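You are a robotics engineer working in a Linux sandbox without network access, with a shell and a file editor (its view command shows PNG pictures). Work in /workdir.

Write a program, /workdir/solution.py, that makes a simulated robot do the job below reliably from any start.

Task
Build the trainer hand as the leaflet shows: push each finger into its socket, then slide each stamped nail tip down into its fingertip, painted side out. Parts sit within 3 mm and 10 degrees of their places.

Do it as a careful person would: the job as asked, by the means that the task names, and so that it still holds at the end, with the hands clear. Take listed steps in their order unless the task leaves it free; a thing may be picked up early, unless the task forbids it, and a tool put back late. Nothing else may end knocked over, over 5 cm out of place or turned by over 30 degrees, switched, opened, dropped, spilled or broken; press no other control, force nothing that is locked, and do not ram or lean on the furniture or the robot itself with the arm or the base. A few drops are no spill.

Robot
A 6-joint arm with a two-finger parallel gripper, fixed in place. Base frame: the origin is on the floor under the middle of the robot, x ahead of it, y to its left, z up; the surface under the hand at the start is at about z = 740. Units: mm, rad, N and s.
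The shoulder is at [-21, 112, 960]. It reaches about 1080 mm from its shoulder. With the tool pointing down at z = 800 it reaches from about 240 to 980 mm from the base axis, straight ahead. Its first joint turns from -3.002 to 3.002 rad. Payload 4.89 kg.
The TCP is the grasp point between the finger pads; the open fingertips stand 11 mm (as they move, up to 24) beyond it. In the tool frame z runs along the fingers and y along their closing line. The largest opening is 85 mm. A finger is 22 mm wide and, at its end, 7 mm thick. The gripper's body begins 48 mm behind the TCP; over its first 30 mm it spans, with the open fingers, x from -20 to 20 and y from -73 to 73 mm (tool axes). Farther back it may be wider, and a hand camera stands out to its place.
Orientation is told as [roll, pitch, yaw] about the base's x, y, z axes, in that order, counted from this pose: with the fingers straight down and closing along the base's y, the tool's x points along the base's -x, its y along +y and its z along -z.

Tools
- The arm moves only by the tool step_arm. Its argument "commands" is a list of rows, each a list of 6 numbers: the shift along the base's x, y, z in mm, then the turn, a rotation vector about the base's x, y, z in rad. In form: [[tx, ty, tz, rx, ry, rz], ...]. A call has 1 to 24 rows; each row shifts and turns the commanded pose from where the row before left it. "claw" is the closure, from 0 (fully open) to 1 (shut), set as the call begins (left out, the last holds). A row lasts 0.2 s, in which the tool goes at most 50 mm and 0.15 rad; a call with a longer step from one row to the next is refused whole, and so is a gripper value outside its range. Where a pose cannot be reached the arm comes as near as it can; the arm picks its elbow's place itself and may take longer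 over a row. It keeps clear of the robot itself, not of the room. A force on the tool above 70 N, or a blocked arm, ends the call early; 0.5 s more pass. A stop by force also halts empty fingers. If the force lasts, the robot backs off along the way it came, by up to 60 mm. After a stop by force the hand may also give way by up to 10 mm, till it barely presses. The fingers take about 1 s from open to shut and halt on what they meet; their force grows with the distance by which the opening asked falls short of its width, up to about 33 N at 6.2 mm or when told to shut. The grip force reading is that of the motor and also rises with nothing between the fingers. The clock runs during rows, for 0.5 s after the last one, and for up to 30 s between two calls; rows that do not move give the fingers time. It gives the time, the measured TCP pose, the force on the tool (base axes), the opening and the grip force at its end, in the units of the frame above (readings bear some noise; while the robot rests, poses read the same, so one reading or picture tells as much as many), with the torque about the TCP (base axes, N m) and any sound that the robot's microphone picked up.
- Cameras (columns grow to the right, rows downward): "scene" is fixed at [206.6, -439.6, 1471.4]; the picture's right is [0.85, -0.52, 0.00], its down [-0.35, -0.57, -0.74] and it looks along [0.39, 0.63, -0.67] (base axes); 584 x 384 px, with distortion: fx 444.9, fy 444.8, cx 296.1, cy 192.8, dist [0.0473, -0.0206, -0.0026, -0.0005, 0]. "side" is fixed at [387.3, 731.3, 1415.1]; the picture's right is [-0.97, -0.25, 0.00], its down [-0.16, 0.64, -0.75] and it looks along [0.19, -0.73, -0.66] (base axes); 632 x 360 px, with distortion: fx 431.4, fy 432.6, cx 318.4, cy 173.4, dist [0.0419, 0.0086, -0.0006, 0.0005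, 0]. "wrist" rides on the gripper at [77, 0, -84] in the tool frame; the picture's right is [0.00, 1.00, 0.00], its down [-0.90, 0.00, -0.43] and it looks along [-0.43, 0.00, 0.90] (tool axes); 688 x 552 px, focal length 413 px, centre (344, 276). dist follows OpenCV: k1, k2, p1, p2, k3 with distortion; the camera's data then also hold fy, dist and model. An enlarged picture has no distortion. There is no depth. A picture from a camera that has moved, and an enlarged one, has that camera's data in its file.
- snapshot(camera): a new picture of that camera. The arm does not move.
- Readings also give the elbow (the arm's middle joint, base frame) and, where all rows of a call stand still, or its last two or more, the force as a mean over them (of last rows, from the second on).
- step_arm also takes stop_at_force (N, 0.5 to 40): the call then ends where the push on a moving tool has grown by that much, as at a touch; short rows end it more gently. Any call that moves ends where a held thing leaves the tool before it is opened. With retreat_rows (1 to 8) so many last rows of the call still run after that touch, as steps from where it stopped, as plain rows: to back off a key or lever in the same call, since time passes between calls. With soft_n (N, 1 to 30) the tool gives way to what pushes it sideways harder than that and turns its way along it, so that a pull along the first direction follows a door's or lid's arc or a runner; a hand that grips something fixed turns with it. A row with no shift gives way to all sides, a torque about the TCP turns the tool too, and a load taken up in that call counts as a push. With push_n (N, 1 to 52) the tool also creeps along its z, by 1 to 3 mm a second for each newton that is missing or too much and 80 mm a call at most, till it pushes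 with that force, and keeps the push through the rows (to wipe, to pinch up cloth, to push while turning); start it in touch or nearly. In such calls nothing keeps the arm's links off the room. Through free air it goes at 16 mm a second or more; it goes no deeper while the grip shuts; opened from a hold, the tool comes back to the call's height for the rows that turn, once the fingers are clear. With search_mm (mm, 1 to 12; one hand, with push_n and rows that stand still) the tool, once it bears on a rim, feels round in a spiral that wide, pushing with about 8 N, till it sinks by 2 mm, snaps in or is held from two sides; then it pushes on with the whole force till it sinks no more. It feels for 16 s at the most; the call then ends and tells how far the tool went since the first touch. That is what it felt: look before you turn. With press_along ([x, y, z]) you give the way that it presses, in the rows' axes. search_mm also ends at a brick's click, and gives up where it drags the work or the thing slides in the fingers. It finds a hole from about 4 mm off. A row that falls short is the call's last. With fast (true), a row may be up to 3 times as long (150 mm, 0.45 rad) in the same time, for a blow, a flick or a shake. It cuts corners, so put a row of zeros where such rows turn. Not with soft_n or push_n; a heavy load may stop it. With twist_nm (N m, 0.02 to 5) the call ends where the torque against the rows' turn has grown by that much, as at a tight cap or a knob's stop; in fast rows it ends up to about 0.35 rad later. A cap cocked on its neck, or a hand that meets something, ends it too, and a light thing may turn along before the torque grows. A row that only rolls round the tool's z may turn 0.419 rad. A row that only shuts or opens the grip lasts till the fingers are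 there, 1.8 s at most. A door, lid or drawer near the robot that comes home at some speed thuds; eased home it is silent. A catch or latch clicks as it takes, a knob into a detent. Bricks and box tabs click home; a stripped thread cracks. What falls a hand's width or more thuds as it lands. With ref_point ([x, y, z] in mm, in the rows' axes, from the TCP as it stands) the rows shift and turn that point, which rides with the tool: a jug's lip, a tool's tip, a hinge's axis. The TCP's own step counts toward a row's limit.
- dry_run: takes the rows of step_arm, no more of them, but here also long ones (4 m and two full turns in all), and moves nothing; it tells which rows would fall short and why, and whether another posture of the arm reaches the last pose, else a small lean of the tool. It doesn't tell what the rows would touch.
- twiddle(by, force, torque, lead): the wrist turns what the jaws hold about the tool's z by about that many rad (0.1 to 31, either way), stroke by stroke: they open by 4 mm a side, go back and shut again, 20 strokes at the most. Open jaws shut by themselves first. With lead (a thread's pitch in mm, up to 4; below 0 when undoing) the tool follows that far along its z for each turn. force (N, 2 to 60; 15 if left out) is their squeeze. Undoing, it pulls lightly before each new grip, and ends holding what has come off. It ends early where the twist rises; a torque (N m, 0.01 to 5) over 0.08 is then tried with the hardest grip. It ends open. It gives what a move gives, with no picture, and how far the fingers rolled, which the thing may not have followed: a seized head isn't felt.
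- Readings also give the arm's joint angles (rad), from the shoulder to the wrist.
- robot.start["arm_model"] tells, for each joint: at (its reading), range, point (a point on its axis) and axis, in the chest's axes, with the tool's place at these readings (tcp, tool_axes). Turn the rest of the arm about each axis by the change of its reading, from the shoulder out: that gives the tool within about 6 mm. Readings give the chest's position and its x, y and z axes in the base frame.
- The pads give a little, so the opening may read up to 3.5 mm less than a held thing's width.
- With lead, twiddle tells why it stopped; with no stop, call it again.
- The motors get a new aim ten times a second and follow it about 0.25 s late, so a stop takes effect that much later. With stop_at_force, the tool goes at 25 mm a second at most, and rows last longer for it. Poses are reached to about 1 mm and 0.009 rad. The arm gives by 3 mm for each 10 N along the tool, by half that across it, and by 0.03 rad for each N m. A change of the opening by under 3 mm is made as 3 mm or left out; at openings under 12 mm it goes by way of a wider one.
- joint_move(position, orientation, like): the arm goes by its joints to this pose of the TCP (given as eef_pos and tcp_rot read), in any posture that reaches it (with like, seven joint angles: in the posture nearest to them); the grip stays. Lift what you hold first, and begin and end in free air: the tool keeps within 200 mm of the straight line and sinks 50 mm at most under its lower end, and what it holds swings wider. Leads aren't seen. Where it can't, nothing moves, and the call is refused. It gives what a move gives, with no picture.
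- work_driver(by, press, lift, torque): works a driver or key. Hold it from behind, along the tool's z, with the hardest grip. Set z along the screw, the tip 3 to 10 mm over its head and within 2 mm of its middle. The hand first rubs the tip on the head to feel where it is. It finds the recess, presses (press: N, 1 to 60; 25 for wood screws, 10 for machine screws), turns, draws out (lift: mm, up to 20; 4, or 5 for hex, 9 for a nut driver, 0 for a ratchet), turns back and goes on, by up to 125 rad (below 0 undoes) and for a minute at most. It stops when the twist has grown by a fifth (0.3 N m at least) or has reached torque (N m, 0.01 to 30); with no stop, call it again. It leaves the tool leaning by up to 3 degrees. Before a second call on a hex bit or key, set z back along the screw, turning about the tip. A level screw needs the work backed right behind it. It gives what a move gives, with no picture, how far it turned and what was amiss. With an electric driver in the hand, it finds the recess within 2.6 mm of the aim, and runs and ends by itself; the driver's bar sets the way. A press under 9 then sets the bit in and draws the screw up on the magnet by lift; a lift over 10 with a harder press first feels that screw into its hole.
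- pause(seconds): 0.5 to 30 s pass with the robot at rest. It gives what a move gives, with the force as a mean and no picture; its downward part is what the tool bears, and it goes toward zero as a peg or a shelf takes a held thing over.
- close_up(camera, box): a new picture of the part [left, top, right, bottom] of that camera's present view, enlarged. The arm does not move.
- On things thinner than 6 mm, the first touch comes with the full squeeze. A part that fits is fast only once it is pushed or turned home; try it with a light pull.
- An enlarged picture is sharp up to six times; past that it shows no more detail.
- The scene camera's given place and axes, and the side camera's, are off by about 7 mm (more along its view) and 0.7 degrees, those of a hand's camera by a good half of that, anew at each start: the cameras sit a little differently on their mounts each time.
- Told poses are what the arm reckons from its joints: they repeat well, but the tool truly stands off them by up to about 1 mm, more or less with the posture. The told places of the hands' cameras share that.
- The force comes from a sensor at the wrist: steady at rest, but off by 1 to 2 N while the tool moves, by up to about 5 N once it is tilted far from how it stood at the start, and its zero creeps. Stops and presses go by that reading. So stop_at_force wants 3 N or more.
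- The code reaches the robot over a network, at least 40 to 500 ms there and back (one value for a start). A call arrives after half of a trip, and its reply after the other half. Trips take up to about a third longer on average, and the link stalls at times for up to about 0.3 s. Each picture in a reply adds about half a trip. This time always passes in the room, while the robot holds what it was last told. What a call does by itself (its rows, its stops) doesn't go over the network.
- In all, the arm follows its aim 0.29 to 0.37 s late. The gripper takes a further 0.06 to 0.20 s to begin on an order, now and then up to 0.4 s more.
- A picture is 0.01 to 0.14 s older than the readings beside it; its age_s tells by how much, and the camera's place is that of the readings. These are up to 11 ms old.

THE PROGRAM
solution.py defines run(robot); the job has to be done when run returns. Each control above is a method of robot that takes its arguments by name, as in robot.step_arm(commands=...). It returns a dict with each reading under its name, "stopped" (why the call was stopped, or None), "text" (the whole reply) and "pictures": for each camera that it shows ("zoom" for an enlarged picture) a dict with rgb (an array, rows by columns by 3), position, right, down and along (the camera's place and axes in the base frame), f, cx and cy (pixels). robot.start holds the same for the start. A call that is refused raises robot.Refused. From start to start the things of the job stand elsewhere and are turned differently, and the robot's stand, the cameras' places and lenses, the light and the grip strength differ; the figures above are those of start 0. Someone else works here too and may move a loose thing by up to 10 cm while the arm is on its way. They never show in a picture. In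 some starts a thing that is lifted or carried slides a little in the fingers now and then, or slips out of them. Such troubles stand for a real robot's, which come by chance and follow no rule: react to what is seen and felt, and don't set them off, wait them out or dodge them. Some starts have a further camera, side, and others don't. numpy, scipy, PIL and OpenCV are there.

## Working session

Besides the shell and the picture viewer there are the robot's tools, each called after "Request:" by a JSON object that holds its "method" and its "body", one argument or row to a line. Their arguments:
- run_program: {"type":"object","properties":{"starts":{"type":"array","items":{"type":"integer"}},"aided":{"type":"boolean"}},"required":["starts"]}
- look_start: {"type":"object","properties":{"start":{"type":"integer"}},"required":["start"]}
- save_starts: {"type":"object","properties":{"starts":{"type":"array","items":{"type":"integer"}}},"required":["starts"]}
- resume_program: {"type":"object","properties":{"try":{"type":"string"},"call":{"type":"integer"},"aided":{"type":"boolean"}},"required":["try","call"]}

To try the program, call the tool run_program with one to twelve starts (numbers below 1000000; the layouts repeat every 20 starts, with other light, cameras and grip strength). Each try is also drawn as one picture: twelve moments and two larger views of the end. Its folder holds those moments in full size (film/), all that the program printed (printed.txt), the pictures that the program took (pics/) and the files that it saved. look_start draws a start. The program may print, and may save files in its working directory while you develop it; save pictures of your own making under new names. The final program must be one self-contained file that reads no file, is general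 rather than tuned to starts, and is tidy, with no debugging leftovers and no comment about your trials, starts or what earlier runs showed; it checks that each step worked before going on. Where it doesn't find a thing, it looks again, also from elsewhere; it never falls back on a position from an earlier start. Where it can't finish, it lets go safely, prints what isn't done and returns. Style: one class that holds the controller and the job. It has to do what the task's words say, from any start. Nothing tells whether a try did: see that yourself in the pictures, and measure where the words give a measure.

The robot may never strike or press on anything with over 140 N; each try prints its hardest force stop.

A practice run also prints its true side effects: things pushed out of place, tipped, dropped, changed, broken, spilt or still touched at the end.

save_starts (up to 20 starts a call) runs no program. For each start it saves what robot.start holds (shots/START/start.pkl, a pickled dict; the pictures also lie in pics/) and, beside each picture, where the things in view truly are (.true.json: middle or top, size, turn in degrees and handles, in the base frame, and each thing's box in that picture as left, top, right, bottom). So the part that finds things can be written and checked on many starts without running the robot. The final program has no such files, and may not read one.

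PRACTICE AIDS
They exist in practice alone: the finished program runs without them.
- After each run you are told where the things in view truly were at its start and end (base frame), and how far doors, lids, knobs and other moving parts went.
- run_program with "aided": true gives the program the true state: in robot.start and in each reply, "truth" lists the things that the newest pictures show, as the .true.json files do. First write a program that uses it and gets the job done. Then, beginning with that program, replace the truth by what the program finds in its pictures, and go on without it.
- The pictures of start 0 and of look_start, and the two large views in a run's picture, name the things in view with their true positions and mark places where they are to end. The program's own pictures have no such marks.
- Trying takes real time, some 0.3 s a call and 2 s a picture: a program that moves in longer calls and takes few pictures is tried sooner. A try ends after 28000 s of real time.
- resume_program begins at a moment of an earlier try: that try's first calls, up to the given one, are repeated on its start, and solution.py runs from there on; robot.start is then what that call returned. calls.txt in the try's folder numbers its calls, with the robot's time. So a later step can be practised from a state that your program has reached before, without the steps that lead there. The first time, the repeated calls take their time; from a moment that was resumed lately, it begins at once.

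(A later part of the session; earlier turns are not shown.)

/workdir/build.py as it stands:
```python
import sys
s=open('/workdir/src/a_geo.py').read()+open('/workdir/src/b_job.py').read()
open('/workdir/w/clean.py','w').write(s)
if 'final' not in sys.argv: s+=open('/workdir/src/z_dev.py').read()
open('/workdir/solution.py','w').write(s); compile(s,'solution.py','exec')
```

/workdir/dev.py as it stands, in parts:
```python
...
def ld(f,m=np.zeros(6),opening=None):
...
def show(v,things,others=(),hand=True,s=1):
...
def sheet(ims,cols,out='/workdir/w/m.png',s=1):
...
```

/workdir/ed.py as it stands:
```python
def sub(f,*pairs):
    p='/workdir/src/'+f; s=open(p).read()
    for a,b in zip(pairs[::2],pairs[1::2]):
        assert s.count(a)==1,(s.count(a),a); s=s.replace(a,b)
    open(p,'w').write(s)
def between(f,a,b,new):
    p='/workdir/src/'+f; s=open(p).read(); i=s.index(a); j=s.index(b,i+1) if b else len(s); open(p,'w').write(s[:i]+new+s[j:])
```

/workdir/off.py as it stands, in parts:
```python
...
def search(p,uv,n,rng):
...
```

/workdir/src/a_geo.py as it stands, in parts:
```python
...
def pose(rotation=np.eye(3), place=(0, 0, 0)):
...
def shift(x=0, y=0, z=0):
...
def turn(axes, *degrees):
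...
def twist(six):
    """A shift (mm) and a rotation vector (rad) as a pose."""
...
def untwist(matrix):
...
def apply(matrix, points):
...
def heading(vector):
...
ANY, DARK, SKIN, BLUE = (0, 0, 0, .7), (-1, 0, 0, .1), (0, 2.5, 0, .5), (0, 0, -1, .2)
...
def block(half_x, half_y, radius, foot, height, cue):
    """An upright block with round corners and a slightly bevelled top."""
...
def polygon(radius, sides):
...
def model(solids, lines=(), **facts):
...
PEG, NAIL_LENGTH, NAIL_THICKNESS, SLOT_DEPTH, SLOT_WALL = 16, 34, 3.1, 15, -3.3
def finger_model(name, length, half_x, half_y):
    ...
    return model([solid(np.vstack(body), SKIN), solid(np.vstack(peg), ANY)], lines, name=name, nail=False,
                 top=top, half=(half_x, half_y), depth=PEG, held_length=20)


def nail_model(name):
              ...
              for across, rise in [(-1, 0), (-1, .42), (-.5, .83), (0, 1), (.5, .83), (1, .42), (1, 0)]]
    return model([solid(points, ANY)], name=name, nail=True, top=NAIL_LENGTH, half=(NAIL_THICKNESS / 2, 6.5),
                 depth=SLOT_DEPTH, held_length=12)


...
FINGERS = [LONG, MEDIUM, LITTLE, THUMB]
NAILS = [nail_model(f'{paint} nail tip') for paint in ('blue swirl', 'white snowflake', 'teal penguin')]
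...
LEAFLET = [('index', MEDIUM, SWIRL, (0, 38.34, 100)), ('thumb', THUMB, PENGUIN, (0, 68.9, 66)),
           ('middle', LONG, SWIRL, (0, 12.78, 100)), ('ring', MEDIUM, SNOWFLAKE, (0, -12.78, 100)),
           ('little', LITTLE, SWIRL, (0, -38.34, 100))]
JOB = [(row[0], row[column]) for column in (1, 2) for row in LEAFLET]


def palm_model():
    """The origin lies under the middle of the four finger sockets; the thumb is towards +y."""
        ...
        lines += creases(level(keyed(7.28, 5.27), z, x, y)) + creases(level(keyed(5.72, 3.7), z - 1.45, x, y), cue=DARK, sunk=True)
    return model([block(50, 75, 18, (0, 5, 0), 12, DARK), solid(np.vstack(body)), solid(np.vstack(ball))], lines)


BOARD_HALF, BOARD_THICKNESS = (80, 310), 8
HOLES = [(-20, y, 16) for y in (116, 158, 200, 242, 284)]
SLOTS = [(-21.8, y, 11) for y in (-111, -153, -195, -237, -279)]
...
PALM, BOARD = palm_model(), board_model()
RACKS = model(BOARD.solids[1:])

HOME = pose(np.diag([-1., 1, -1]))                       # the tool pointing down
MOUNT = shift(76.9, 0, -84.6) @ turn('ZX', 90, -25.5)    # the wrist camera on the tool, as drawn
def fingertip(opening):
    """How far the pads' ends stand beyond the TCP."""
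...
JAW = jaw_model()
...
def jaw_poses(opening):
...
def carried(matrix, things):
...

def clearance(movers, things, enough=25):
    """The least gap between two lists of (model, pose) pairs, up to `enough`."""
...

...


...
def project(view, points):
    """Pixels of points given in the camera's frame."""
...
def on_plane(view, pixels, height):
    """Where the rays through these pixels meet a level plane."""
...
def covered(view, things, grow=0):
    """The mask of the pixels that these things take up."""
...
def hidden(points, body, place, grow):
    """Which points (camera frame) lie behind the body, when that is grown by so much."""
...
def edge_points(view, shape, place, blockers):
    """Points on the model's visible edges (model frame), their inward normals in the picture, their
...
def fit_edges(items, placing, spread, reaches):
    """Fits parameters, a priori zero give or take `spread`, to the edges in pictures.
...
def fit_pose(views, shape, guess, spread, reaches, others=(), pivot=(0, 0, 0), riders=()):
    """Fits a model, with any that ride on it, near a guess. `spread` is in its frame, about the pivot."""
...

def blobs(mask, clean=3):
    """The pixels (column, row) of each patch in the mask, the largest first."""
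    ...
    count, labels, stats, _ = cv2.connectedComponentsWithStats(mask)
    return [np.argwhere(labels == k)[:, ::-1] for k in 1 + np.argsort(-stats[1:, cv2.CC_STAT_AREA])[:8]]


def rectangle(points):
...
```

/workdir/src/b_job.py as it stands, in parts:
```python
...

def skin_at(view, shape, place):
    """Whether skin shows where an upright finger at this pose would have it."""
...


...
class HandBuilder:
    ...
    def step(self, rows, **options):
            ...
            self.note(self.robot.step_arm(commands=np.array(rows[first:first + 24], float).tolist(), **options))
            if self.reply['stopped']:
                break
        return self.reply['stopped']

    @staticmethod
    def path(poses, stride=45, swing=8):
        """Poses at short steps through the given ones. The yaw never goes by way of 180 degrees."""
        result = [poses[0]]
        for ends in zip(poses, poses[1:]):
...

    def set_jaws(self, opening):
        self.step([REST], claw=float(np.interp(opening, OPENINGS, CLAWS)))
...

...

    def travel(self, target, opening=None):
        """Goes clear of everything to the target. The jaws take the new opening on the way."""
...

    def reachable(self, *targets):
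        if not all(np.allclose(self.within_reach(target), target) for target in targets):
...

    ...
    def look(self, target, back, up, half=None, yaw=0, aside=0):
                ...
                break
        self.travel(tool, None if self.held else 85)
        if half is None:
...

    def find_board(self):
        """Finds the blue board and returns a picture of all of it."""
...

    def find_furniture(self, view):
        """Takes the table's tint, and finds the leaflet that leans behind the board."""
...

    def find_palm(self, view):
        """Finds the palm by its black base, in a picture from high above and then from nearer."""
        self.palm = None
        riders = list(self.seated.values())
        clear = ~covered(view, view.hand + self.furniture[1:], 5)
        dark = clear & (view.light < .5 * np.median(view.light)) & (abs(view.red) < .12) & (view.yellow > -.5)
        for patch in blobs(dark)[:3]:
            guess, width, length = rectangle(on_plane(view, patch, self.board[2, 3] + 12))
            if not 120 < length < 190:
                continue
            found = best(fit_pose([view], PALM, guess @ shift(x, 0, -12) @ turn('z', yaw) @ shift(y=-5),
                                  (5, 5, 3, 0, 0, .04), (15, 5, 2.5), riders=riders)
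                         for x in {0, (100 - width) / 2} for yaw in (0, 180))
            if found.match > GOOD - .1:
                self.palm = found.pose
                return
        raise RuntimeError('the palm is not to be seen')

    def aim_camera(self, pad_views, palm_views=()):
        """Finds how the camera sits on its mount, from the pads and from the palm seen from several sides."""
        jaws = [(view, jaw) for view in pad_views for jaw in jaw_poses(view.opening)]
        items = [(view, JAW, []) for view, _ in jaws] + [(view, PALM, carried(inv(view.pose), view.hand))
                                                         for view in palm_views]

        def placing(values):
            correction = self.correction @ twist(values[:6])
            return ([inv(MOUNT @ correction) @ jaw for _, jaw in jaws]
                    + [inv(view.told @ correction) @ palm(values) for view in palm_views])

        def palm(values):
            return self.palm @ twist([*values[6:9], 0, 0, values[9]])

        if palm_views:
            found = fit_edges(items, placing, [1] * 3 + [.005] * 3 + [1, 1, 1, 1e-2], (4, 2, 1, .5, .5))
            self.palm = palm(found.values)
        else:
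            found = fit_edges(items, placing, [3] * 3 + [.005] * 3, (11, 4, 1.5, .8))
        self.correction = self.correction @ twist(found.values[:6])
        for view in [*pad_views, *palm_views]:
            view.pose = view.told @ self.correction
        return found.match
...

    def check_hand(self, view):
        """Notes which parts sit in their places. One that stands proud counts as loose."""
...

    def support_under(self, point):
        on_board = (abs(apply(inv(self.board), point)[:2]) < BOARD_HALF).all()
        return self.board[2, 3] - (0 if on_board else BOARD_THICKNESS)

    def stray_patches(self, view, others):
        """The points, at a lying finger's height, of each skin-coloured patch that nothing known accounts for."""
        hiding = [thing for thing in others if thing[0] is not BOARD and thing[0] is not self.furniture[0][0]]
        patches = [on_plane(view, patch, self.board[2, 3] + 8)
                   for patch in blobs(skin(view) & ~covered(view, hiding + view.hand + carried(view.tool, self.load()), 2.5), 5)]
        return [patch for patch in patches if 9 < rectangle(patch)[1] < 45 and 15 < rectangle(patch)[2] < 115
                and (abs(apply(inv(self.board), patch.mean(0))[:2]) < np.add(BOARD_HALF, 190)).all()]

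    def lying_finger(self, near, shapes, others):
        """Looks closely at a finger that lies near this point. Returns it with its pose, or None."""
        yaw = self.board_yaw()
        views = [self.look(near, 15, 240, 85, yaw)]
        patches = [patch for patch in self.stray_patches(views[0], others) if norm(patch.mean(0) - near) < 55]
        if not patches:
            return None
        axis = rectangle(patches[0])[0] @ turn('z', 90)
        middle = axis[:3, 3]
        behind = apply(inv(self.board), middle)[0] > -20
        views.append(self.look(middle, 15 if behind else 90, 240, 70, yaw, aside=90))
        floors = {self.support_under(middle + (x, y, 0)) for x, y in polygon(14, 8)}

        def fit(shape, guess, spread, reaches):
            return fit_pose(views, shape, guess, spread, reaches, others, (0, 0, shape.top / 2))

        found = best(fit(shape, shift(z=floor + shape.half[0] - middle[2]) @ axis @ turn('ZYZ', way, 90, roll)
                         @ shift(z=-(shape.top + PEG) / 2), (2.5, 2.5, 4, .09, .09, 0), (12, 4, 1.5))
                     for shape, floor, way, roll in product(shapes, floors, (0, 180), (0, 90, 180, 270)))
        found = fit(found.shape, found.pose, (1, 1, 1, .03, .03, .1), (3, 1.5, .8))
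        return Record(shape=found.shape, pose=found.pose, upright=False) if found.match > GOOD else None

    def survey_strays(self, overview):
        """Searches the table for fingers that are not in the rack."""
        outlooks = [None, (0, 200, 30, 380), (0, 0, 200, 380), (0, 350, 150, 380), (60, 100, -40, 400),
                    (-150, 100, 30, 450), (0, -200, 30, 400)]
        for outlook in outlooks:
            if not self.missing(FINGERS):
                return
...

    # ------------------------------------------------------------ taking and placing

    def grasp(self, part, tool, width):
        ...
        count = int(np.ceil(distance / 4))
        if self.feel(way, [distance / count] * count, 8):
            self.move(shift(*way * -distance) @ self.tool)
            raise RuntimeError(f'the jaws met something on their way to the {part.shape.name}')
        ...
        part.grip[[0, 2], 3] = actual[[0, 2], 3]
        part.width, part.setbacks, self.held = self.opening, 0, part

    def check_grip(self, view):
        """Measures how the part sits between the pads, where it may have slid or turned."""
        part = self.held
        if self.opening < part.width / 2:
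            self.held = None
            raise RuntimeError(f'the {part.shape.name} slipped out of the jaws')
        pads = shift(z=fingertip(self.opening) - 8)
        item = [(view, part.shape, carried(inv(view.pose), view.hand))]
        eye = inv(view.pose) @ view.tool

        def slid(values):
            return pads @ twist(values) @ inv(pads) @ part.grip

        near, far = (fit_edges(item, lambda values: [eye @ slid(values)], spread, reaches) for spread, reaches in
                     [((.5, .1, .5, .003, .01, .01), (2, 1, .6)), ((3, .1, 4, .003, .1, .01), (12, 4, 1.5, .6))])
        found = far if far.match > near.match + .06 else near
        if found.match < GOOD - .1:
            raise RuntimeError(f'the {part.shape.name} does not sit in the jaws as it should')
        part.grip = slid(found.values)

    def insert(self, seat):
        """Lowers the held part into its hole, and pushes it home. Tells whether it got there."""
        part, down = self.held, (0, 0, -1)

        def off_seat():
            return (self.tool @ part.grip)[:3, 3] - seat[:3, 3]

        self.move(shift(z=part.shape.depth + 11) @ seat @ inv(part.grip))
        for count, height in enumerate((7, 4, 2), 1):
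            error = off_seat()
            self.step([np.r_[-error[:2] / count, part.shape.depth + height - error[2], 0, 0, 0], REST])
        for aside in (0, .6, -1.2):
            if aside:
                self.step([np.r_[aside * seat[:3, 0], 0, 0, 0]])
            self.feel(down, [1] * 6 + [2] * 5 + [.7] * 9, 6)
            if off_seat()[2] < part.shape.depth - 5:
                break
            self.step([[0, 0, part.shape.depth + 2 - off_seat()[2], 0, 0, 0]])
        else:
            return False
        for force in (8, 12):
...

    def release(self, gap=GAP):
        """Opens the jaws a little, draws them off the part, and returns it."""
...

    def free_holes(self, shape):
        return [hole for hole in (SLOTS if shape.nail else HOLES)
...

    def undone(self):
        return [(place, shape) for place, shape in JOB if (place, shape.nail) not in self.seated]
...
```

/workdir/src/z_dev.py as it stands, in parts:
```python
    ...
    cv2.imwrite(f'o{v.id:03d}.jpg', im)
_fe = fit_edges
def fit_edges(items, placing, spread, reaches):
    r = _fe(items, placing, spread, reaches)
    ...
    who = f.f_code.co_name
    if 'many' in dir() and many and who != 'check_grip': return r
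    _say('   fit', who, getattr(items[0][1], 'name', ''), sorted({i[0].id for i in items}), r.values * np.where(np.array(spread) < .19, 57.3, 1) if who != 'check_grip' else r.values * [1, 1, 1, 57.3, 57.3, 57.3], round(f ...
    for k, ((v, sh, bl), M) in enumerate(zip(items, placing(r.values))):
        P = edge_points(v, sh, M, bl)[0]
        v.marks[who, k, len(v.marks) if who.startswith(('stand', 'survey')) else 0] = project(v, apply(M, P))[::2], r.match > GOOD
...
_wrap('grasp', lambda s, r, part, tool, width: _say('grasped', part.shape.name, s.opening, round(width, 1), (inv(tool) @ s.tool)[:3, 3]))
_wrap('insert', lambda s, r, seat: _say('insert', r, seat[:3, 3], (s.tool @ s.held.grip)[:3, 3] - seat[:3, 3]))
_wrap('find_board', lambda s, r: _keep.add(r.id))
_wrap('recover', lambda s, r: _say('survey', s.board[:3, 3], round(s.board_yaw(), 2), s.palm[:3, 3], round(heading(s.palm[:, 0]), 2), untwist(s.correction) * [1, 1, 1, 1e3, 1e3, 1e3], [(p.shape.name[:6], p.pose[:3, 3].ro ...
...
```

View /workdir/w/m.png

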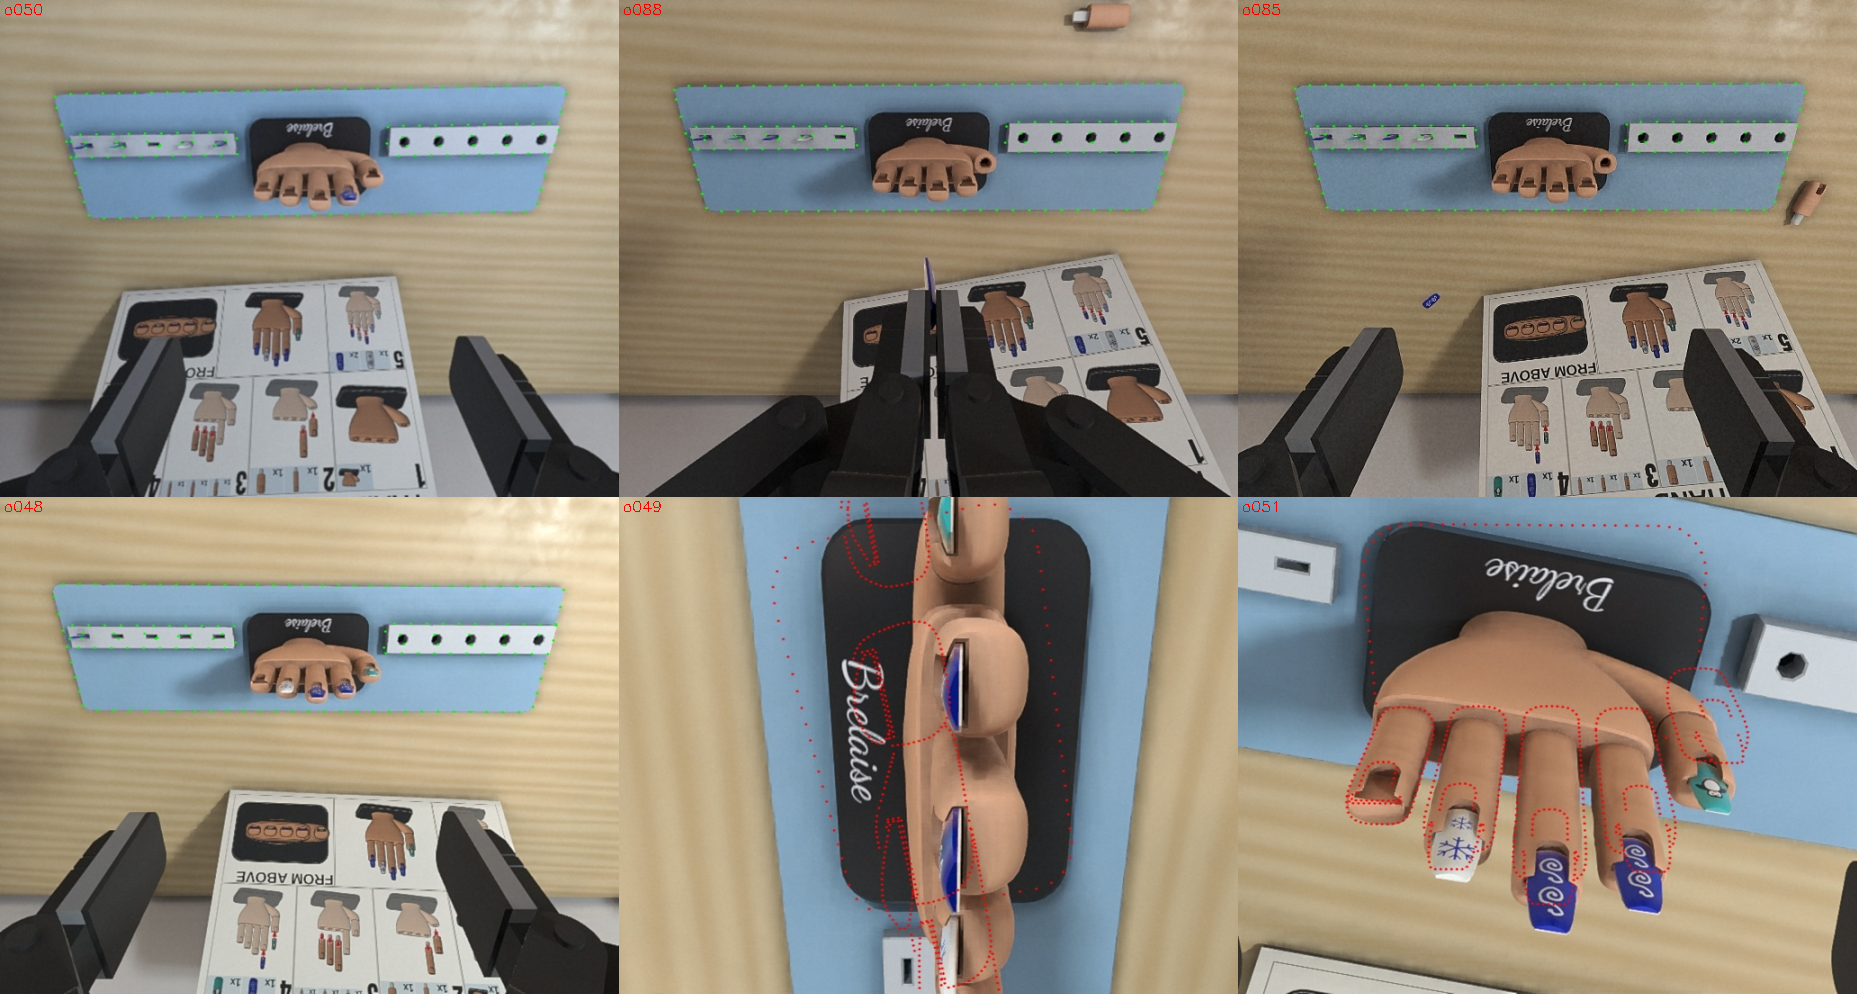

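```bash
cd /workdir
ls runs/010_start3 | head -40; python - <<'E'
from dev import *
vs=[ld('runs/010_start3/'+n) for n in ('nl0','nl1')]
sheet([v.rgb[:,:,::-1] for v in vs],2)
E
```

```text
calls.txt
film
film.png
nl0.pkl
nl0.png
nl1.pkl
nl1.png
pics
printed.txt
solution.py
t_45a.pkl
t_45a.png
t_45b.pkl
t_45b.png
t_pre.pkl
t_pre.png
ts0.pkl
ts0.png
ts1.pkl
ts1.png
ts2.pkl
ts2.png
ts3.pkl
ts3.png
ts4.pkl
ts4.png
```

View /workdir/w/m.png

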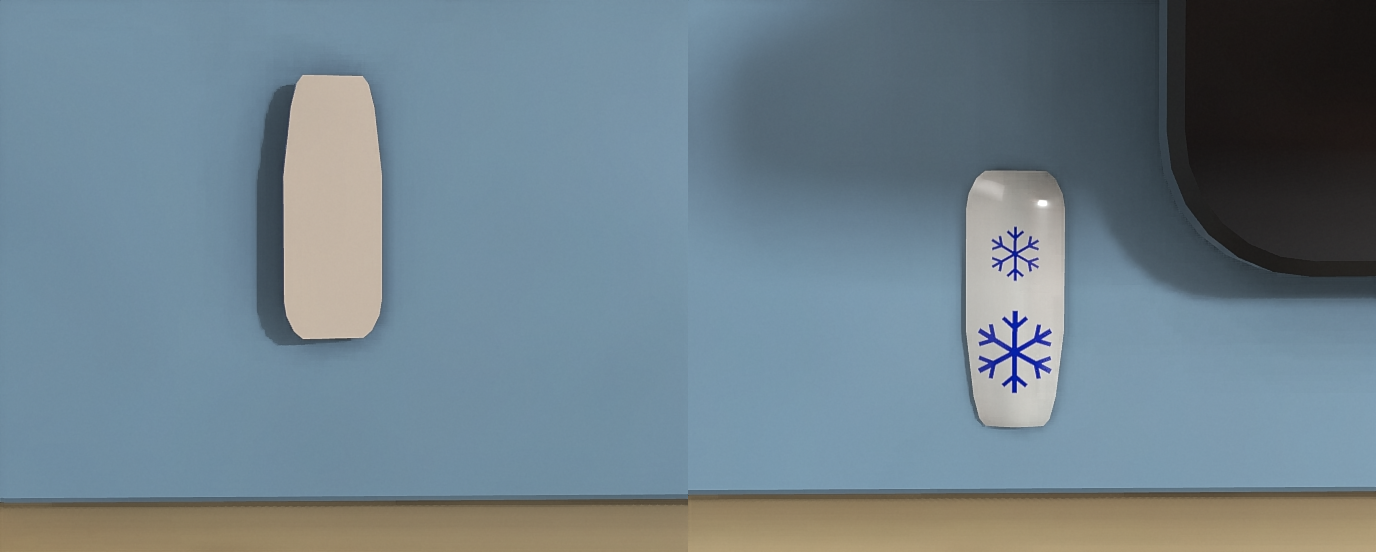

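```bash
cd /workdir && python - <<'E'
from ed import *
sub('a_geo.py',
"top=top, half=(half_x, half_y), depth=PEG, held_length=20)","top=top, waist=(top + PEG) / 2, half=(half_x, half_y), depth=PEG, held_length=25)",
"""top=NAIL_LENGTH, half=(NAIL_THICKNESS / 2, 6.5),
                 depth=SLOT_DEPTH, held_length=12)""","""top=NAIL_LENGTH, waist=NAIL_LENGTH / 2,
                 half=(NAIL_THICKNESS / 2, 6.5), depth=SLOT_DEPTH, held_length=15)""",
"RACKS = model(BOARD.solids[1:])\n","",
"def clearance(movers",'''def standing_out(things, height):
    """The things, less those of their solids that do not reach above this height."""
    return [(model([body for body in shape.solids if apply(place, body.corners)[:, 2].max() > height]), place)
            for shape, place in things]


def clearance(movers''')
open('src/a_geo.py','a').write('''

def base_along(outline):
    """The level pose of the palm's base whose rim takes in most of an outline, parts of it being hidden."""
    choices = []
    for yaw, *sides in product(range(0, 180, 3), (-1, 1), (-1, 1)):
        points = apply(turn('z', -yaw), outline)[:, :2]
        centre = (np.percentile(points * sides, 92, axis=0) - BASE_HALF) * sides
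        beyond = abs(points - centre) - BASE_HALF + BASE_RADIUS
        off_rim = norm(np.maximum(beyond, 0), axis=1) - BASE_RADIUS
        choices.append((np.exp(-(off_rim / 3) ** 2).sum(), yaw, *centre))
    _, yaw, x, y = max(choices)
    return turn('z', yaw) @ shift(x, y)
''')
sub('a_geo.py',"block(50, 75, 18, (0, 5, 0), 12, DARK)","block(*BASE_HALF, BASE_RADIUS, (0, 5, 0), 12, DARK)",
"def palm_model():","BASE_HALF, BASE_RADIUS = (50, 75), 18\n\n\ndef palm_model():")

sub('b_job.py',
"def skin_at(",'''def odd_colour(view, height):
    """The pixels whose colour is unlike that of their surroundings, on a surface at about this height."""
    colour = np.clip(np.dstack([view.red, view.yellow, view.light / 500]) * 100 + 128, 0, 255).astype(np.uint8)
    size = min(201, int(36 * view.focal / (view.pose[2, 3] - height)) | 1)
    return (norm(colour - cv2.medianBlur(colour, size).astype(float), axis=2) > 7) & (view.light > 12)


def skin_at(''',
"""            if self.reply['stopped']:
                break
        return self.reply['stopped']
""","""            if self.reply['stopped']:
                break
        stopped, part = self.reply['stopped'], self.held
        if part and (self.opening < part.width / 2 or 'left the tool' in str(stopped)):
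            self.held = None
            raise RuntimeError(f'the {part.shape.name} slipped out of the jaws')
        return stopped
""",
"    def set_jaws(self, opening):",'''    def ease(self, target):
        """Goes slowly to the pose, and back again if it meets something."""
        start = self.tool
        if self.step(self.rows([target], 20) + [REST] * 2, stop_at_force=9):
            self.move(start)
            raise RuntimeError('something is in the way')

    def set_jaws(self, opening):''')
between('b_job.py',"    def travel(self","    def reachable(",'''    def travel(self, target, opening=None, gently=True):
        """Goes clear of everything to the target. The jaws take the new opening on the way."""
        up, above, _ = self.route(target, max(self.opening, opening or 0))
        if opening is not None and opening > self.opening + 3 and self.room(self.tool, opening, self.things()) < 10:
            self.move(self.within_reach(up))
        if gently and above[2, 3] > target[2, 3] + 5:
            self.move(up, self.within_reach(above), opening=opening)
            self.ease(target)
        else:
            self.move(up, above, target, opening=opening)

''')
sub('b_job.py',"self.travel(tool, None if self.held else 85)","self.travel(tool, None if self.held else 85, gently=False)")
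between('b_job.py',"    def find_board(self):","    def find_furniture(",'''    def board_in(self, view, height):
        """The largest blue patch as a level pose, and whether that is the whole board."""
        clear = ~covered(view, view.hand, 6)
        patches = blobs(clear & (view.yellow < np.median(view.yellow[clear]) - .3) & (view.light > 25))
        if not patches or len(patches[0]) < 2000:
            return None, False
        pixels = np.vstack([patch for patch in patches if len(patch) > len(patches[0]) / 6])
        guess, width, length = rectangle(on_plane(view, pixels, height))
        if abs(length - 2 * BOARD_HALF[1]) > 90 or abs(width - 2 * BOARD_HALF[0]) > 40:
            return guess, False
        if not self.calibrated:
            height = view.pose[2, 3] - (view.pose[2, 3] - height) * 2 * BOARD_HALF[1] / length
            guess = rectangle(on_plane(view, pixels, height))[0]
        found = fit_pose([view], BOARD, guess, (3, 3, 0 if self.calibrated else 4, 0, 0, .01), (12, 5, 3))
        return found.pose, found.match > GOOD

    def find_board(self):
        """Finds the blue board and returns a picture of all of it."""
        spots = [] if self.board is None else [self.board[:2, 3]]
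        height = self.board[2, 3] if self.calibrated else TABLE_HEIGHT + BOARD_THICKNESS
        self.move(self.within_reach(shift(z=max(0, height + 380 - self.tool[2, 3])) @ self.tool))
        for spot in spots + [(620, 50), (620, 350), (620, -300), (820, 0), (420, 0)]:
            for _ in range(3):
                view = self.look((*spot, height), 100, 490)
                if not self.calibrated:
                    self.aim_by_pads(view)
                board, whole = self.board_in(view, height)
                if board is None:
                    break
                if whole and norm(board[:2, 3] - spot) < 40:
                    self.board = board
                    return view
                spot = board[:2, 3]
        raise RuntimeError('the board is not to be seen')

''')
between('b_job.py',"    def find_palm(self","    def check_hand(",'''    def find_palm(self, view):
        """Finds the palm by its black base, in a picture from high above."""
        height = self.board[2, 3]
        clear = ~covered(view, view.hand + self.furniture[1:], 5)
        dark = clear & (view.light < .5 * np.median(view.light)) & (abs(view.red) < .12) & (view.yellow > -.5)
        for patch in blobs(dark)[:3]:
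            mask = np.zeros(dark.shape, np.uint8)
            mask[patch[:, 1], patch[:, 0]] = 1
            outline = on_plane(view, np.argwhere(mask > cv2.erode(mask, None))[:, ::-1], height + 12)
            found = best(fit_pose([view], PALM, shift(z=height) @ base_along(outline) @ turn('z', yaw) @ shift(y=-5),
                                  (4, 4, 0 if self.calibrated else 2, 0, 0, .04), (12, 5, 2.5), riders=self.seated.values())
                         for yaw in (0, 180))
            if found.match > GOOD - .1:
                self.palm = found.pose
                return
        raise RuntimeError('the palm is not to be seen')

    def aim_by_pads(self, view):
        """Finds roughly how the camera sits on its mount, from where the pads show."""
        def fit(along):
            guess = inv(MOUNT) @ shift(z=along) @ MOUNT
            found = fit_edges([(view, JAW, [])] * 2,
                              lambda values: [inv(MOUNT @ guess @ twist(values)) @ jaw for jaw in jaw_poses(view.opening)],
                              [3.5] * 3 + [.005] * 3, (11, 4, 1.5, .8))
            found.pose = guess @ twist(found.values)
            return found

        self.correction = best(fit(along) for along in range(-15, 16, 3)).pose
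        view.pose = view.told @ self.correction

    def aim_camera(self, pad_views, palm_views):
        """Finds just how the camera sits on its mount, from the pads and from the palm seen from several sides."""
        jaws = [(view, jaw) for view in pad_views for jaw in jaw_poses(view.opening)]
        items = [(view, JAW, []) for view, _ in jaws] + [(view, PALM, carried(inv(view.pose), view.hand))
                                                         for view in palm_views]

        def palm(values):
            return self.palm @ twist([*values[6:9], 0, 0, values[9]])

        def placing(values):
            correction = self.correction @ twist(values[:6])
            return ([inv(MOUNT @ correction) @ jaw for _, jaw in jaws]
                    + [inv(view.told @ correction) @ palm(values) for view in palm_views])

        for reaches in [(6, 3, 1.5), (2, 1, .5, .5)]:
            found = fit_edges(items, placing, [1] * 3 + [.005] * 3 + [1, 1, 1, .01], reaches)
            self.palm, self.correction = palm(found.values), self.correction @ twist(found.values[:6])
        for view in [*pad_views, *palm_views]:
            view.pose = view.told @ self.correction
        if found.match < GOOD + .15:
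            raise RuntimeError('the wrist camera cannot be calibrated')

    def look_at_hand(self):
        return self.look(apply(self.palm, (0, 12, 115)), 130, 250, 105, heading(self.palm[:, 0]))

    def calibrate(self, overview):
        """Looks at the palm from three sides, to calibrate the camera and to measure the board's height."""
        top, yaw = apply(self.palm, (0, 10, 60)), self.board_yaw()
        views = [self.look(top, 45, 240, 105, yaw + side) for side in (-90, 90)] + [self.look_at_hand()]
        self.palm = fit_pose(views, PALM, self.palm, (3, 3, 3, 0, 0, .02), (12, 5, 3)).pose
        self.set_jaws(20)
        pads = self.picture(apply(self.tool, list(product((-11, 11), (-17, 17), (-14, 23)))), 3)
        self.aim_camera([overview, pads], views)
        self.board = fit_pose([overview, *views], BOARD, self.board, (2, 2, 2, 0, 0, .004), (8, 3, 1), self.hand()).pose
        self.calibrated = True
        return views[-1]

    def measure_palm(self):
        view = self.look_at_hand()
        found = fit_pose([view], PALM, self.palm, (2, 2, .3, 0, 0, .02), (8, 3, 1.5, .8),
                         carried(view.tool, self.load()), riders=self.seated.values())
        if found.match < GOOD:
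            raise RuntimeError('the palm does not look as it should')
        self.palm = found.pose
        return view

''')
between('b_job.py',"    def support_under(","    # ------------------------------------------------------------ taking",'''    def support_under(self, point):
        """The height of the level surface at this spot: table, board, rack or the palm's base."""
        heights = [self.board[2, 3] - BOARD_THICKNESS]
        for body, place in [(body, self.board) for body in BOARD.solids] + [(PALM.solids[0], self.palm)]:
            top = body.corners[:, 2].max()
            if (body.planes @ (*apply(inv(place), point)[:2], top - 1, 1)).max() < 0:
                heights.append(place[2, 3] + top)
        return max(heights)

    def stray_patches(self, view, nail, others):
        """The points of each patch that may be a lying nail tip, or finger, and that nothing known accounts for."""
        height = self.board[2, 3] + (0 if nail else 8)
        hiding = standing_out(others, self.board[2, 3] + 20) + view.hand
        mask = (odd_colour(view, height) if nail else skin(view)) & ~covered(view, hiding, 2)
        least, most = ((7, 18), (24, 46)) if nail else ((9, 15), (45, 115))
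        patches = [on_plane(view, patch, height) for patch in blobs(mask, 5, 20)]
        return [patch for patch in patches if (np.less(least, rectangle(patch)[1:]) & np.less(rectangle(patch)[1:], most)).all()
                and (abs(apply(inv(self.board), patch.mean(0))[:2]) < np.add(BOARD_HALF, 220)).all()]

    def lying_part(self, near, shapes, others):
        """Looks closely at a part of one of these shapes that lies near a point. Returns it, or None."""
        nail, yaw = shapes[0].nail, self.board_yaw()
        behind = apply(inv(self.board), near)[0] > 0
        views = [self.look(near, -10 if behind else 25, 230, 60 if nail else 85, yaw)]
        patches = [patch for patch in self.stray_patches(views[0], nail, others) if norm(patch.mean(0) - near) < 45]
        if not patches:
            return None
        axis = rectangle(patches[0])[0] @ turn('z', 90)
        middle = axis[:3, 3]
        aside = 90 * np.sign(apply(inv(self.palm), middle)[1])
        views.append(self.look(middle, -10 if behind else 80, 220, 45 if nail else 70, yaw, aside))
        floors = {self.support_under(middle + (x, y, 0)) for x, y in polygon(14 if nail else 30, 8)}
        stances = [(floor, 0) for floor in floors]
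        if len(floors) > 1:
            stances += [((min(floors) + max(floors)) / 2, slope) for slope in (-28, -14, 14, 28)]

        def fit(shape, guess, spread, reaches):
            return fit_pose(views, shape, guess, spread, reaches, others, (0, 0, shape.top / 2))

        found = best(fit(shape, shift(z=floor + shape.half[0] - middle[2]) @ axis @ turn('ZYZ', way, 90 + slope, roll)
                         @ shift(z=-shape.waist), (2.5, 2.5, 4, .09, .09, 0), (12, 4, 1.5, .8))
                     for shape, (floor, slope), way, roll in product(
                         shapes[:1] if nail else shapes, stances, (0, 180), [0] if nail else (0, 90, 180, 270)))
        if nail:
            paint = paint_at(views[0], found.pose, others)
            found.shape, found.pose = paint or found.shape, found.pose @ turn('z', 0 if paint else 180)
        found = fit(found.shape, found.pose, (1, 1, 1, .03, .03, 0 if nail else .1), (3, 1.5, .8))
        if found.match > GOOD + .05 and found.shape in shapes:
            return Record(shape=found.shape, pose=found.pose, upright=False)
        return None

    def survey_strays(self, overview):
        """Searches the table, from one place after another, for the parts that are not in their racks."""
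        for eye in [None, (-30, 200), (-30, -150), (-220, 0), (90, -60), (90, 160), (-100, 420), (-100, -380)]:
            if not self.missing(FINGERS + NAILS):
                return
            view = self.look(apply(self.board, (*eye, 0)), 0, 400, yaw=self.board_yaw()) if eye else overview
            for kinds in (FINGERS, NAILS):
                for patch in self.stray_patches(view, kinds is NAILS, self.things())[:3]:
                    part = self.missing(kinds) and self.lying_part(patch.mean(0), self.missing(kinds), self.things())
                    if part:
                        self.loose.append(part)

    def survey_hand(self):
        """Finds the board and the palm afresh, and returns the overview. Loose parts go with the board."""
        before = self.board
        overview = self.find_board()
        self.find_furniture(overview)
        for part in self.loose:
            part.pose = self.board @ inv(before) @ part.pose
        self.find_palm(overview)
        self.check_hand(self.measure_palm() if self.calibrated else self.calibrate(overview))
        return overview

    def survey_parts(self, overview):
        """Finds the parts that are not fitted yet."""
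        if self.missing(NAILS):
            self.survey_nails()
        if self.missing(FINGERS):
            self.survey_fingers()
        self.survey_strays(overview)

''')
sub('a_geo.py',"def blobs(mask, clean=3):","def blobs(mask, clean=3, most=8):","CC_STAT_AREA])[:8]]","CC_STAT_AREA])[:most]]")
sub('b_job.py',"""        if self.feel(way, [distance / count] * count, 8):
""","""        if self.feel(way, [distance / count] * count, 5) and (tool[:3, 3] - self.tool[:3, 3]) @ way > 3.5:
""")
between('b_job.py',"    def check_grip(","    def release(",'''    def check_grip(self, view):
        """Measures how the part sits between the pads, where it may have sunk or turned."""
        part, pads = self.held, shift(z=fingertip(self.opening) - 8)
        item, eye = [(view, part.shape, carried(inv(view.pose), view.hand))], inv(view.pose) @ view.tool
        down = (inv(view.tool) @ view.tool @ part.grip if part.upright else part.grip)[:3, 2] * -1 if part.upright else part.down

        def fit(sunk, angle, spread, reaches):
            def grip(values):
                return shift(*sunk * part.down) @ pads @ twist(values) @ turn('y', angle) @ inv(pads) @ part.grip

            found = fit_edges(item, lambda values: [eye @ grip(values)], spread, reaches)
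            found.grip, found.worth = grip(found.values), found.match - abs(sunk) / 500 - abs(angle) / 300
            return found

        found = fit(0, 0, (.5, .1, .5, .003, .01, .01), (2, 1, .6))
        slid = max((fit(sunk, angle, (1, .1, 1.5, .003, .04, .01), (6, 2.5, 1, .6))
                    for sunk, angle in product(range(0, 16, 3), range(-40, 41, 8))), key=lambda fit: fit.worth)
        found = slid if slid.worth > found.match + .1 else found
        if found.match < GOOD - .05:
            raise RuntimeError(f'the {part.shape.name} does not sit in the jaws as it should')
        part.grip = found.grip

    def insert(self, seat, depth):
        """Lowers the held part into a hole of this depth, and pushes it home. Tells whether it got there."""
        part, down = self.held, (0, 0, -1)
        home = seat @ inv(part.grip)

        def off_seat():
            return (self.tool @ part.grip)[:3, 3] - seat[:3, 3]

        if self.room(shift(z=4) @ home, self.opening + GAP, self.things()) < -1:
            return False
        self.ease(shift(z=depth + 11) @ home)
        for count, height in enumerate((7, 4, 2), 1):
            error = off_seat()
            self.step([np.r_[-error[:2] / count, depth + height - error[2], 0, 0, 0], REST])
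        fine = .7 if part.shape.nail else 1.8
        for aside in [(0, 0), (fine, 0), (-fine, 0), (0, 2.2), (0, -2.2)]:
            if any(aside):
                self.step([np.r_[seat[:3, :3] @ (*aside, depth + 2) - off_seat(), 0, 0, 0], REST])
            self.feel(down, [1] * 6 + [2] * 5 + [.7] * 9, 6)
            if off_seat()[2] < depth - 5:
                break
            self.step([[0, 0, depth + 3 - off_seat()[2], 0, 0, 0]])
        else:
            return False
        for force in (8, 12):
            self.feel(down, [.6] * int(min(24, max(0, off_seat()[2]) / .6 + 12)), force)
            if off_seat()[2] < 1:
                break
        return True

''')
sub('b_job.py',"        down = (inv(view.tool) @ view.tool @ part.grip if part.upright else part.grip)[:3, 2] * -1 if part.upright else part.down\n","",
"part.width, part.setbacks, self.held = self.opening, 0, part","part.width, part.down, part.setbacks, self.held = self.opening, -tool[2, :3], 0, part")
between('b_job.py',"    def free_holes(","    def undone(",'''    def plan_rack(self, part, grip, width):
        """The best free hole for a part that is held so, and the part's pose in it; or None."""
        shape, things = part.shape, self.things(part)
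        seat = self.seat_of(*next(step for step in self.undone() if step[1].nail == shape.nail))
        choices = []
        for hole, yaw in product(SLOTS if shape.nail else HOLES, range(0, 360, 180 if shape.nail else 30)):
            place = self.board @ shift(*hole[:2]) @ turn('z', yaw)
            tool, taken = place @ inv(grip), [other.pose[:3, 3] for other in self.loose if other is not part]
            if (all(norm(foot - place[:3, 3]) > 10 for foot in taken) and self.within_limit(tool)
                    and clearance([(shape, shift(z=hole[2] + 1) @ place)], things) > 0):
                room = self.room(shift(z=4) @ tool, width + GAP, things)
                if room > 1:
                    worth = self.grasp_from_above(shape, place, seat, things).worth + 2 * tool[:3, 2] @ self.board[:3, 0]
                    choices.append(Record(hole=hole, pose=place, worth=worth + min(room, 2) + room / 100))
        return max(choices, key=lambda choice: choice.worth, default=None)

    def rack(self, spot):
        """Stands the held part in a hole of its rack and lets go of it. Tells whether it went in."""
        part = self.held
        self.travel(shift(z=spot.hole[2] + 30) @ spot.pose @ inv(part.grip))
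        view = self.picture([apply(self.board, spot.hole), apply(self.tool @ part.grip, (0, 0, part.shape.top))], 30)
        self.check_grip(view)
        others = [thing for thing in self.things() if thing[0] is not BOARD] + carried(self.tool, self.load())
        found = fit_pose([view], BOARD, self.board, (.7, .7, .3, 0, 0, 0), (3, 1.2), others)
        if found.match < GOOD:
            raise RuntimeError('the board is no longer where it was')
        if not self.insert(shift(*found.pose[:3, 3] - self.board[:3, 3]) @ spot.pose, spot.hole[2]):
            return False
        self.release()
        return True

    # ------------------------------------------------------------ standing a lying part up

    @staticmethod
    def axis_of(part):
        """A level frame at the middle of a lying part's body, with x towards its tip."""
        return shift(*apply(part.pose, (0, 0, part.shape.waist))) @ turn('z', heading(part.pose[:, 2]))

    def lying_grasp(self, part, along, yaw, pitch, aside=0):
        """A grasp of a lying part: the tool's pose, the width between the jaws, and the room they have.

        The pads stay just off the floor for a finger, and touch it for a nail tip.
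        """
        shape, axis = part.shape, self.axis_of(part)
        endwise = yaw % 180 == 90
        width = shape.top if endwise else 2 * np.interp(abs(part.pose[2, 0]), (0, 1), shape.half)
        tool = axis @ shift(along) @ turn('ZY', yaw, pitch) @ HOME @ shift(aside, 0, 3 - fingertip(width))
        floor = max(axis[2, 3] - shape.half[0] - 1, self.support_under(axis[:3, 3]))
        lowest = min(apply(tool @ jaw, JAW.solids[0].corners)[:, 2].min() for jaw in jaw_poses(width))
        tool = shift(z=floor + (-1.5 if shape.nail else 1.5) - lowest) @ tool
        things = standing_out(self.things(part), floor + 2)
        room = min(self.room(tool @ shift(z=-back), min(85, width + GAP), things) for back in (0, 20, 40))
        return Record(tool=tool, width=width, room=min(room, self.room(shift(z=40) @ tool, width, things)))

    def slanted_grasp(self, part):
        """The grasp from which a quarter turn of the wrist stands the part up, if there is room for it."""
        grasp = self.lying_grasp(part, 0 if part.shape.nail else -5, 0, 45)
        if grasp.room > 6 and self.within_limit(grasp.tool) and self.reachable(grasp.tool):
            return grasp
        return None

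    def take_lying(self, part, grasp):
        self.travel(grasp.tool @ shift(z=-40), min(85, grasp.width + GAP))
        view = self.picture(apply(part.pose, [(0, 0, 0), (0, 0, part.shape.top)]), 16)
        found = fit_pose([view], part.shape, part.pose, (.8, .8, .8, .02, .02, .03), (3, 1.2, .6), self.things(part),
                         (0, 0, part.shape.top / 2))
        if found.match < GOOD - .05:
            raise RuntimeError(f'the {part.shape.name} is no longer where it was')
        drift = (self.axis_of(found) - self.axis_of(part))[:3, 3] * (1, 1, 0)
        part.pose = shift(*drift) @ part.pose
        self.grasp(part, shift(*drift) @ grasp.tool, grasp.width)
        self.move(shift(z=45) @ self.tool)

    def plan_lay_out(self, part):
        """A grasp of a lying part, and the tool's pose for laying it down in front of the board."""
        shape, axis, things = part.shape, self.axis_of(part), self.things(part)[1:]
        reach = shape.top - shape.waist - 10
        ways = list(product((0, reach, -reach), (0, 180), (0, 20, -20, 40, -40), [0]))
        if shape.top + GAP < 85:
            ways += product([shape.top / 2 - shape.waist], (90, -90), (0, 20, -20), (0, 5, -5))
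        grasps = [(self.lying_grasp(part, *way), (abs(way[0]) + abs(way[2]) + abs(way[3])) / 15) for way in ways]
        grasps.sort(key=lambda pair: pair[1] - min(pair[0].room, 6))
        height = self.board[2, 3] - BOARD_THICKNESS + shape.half[0]
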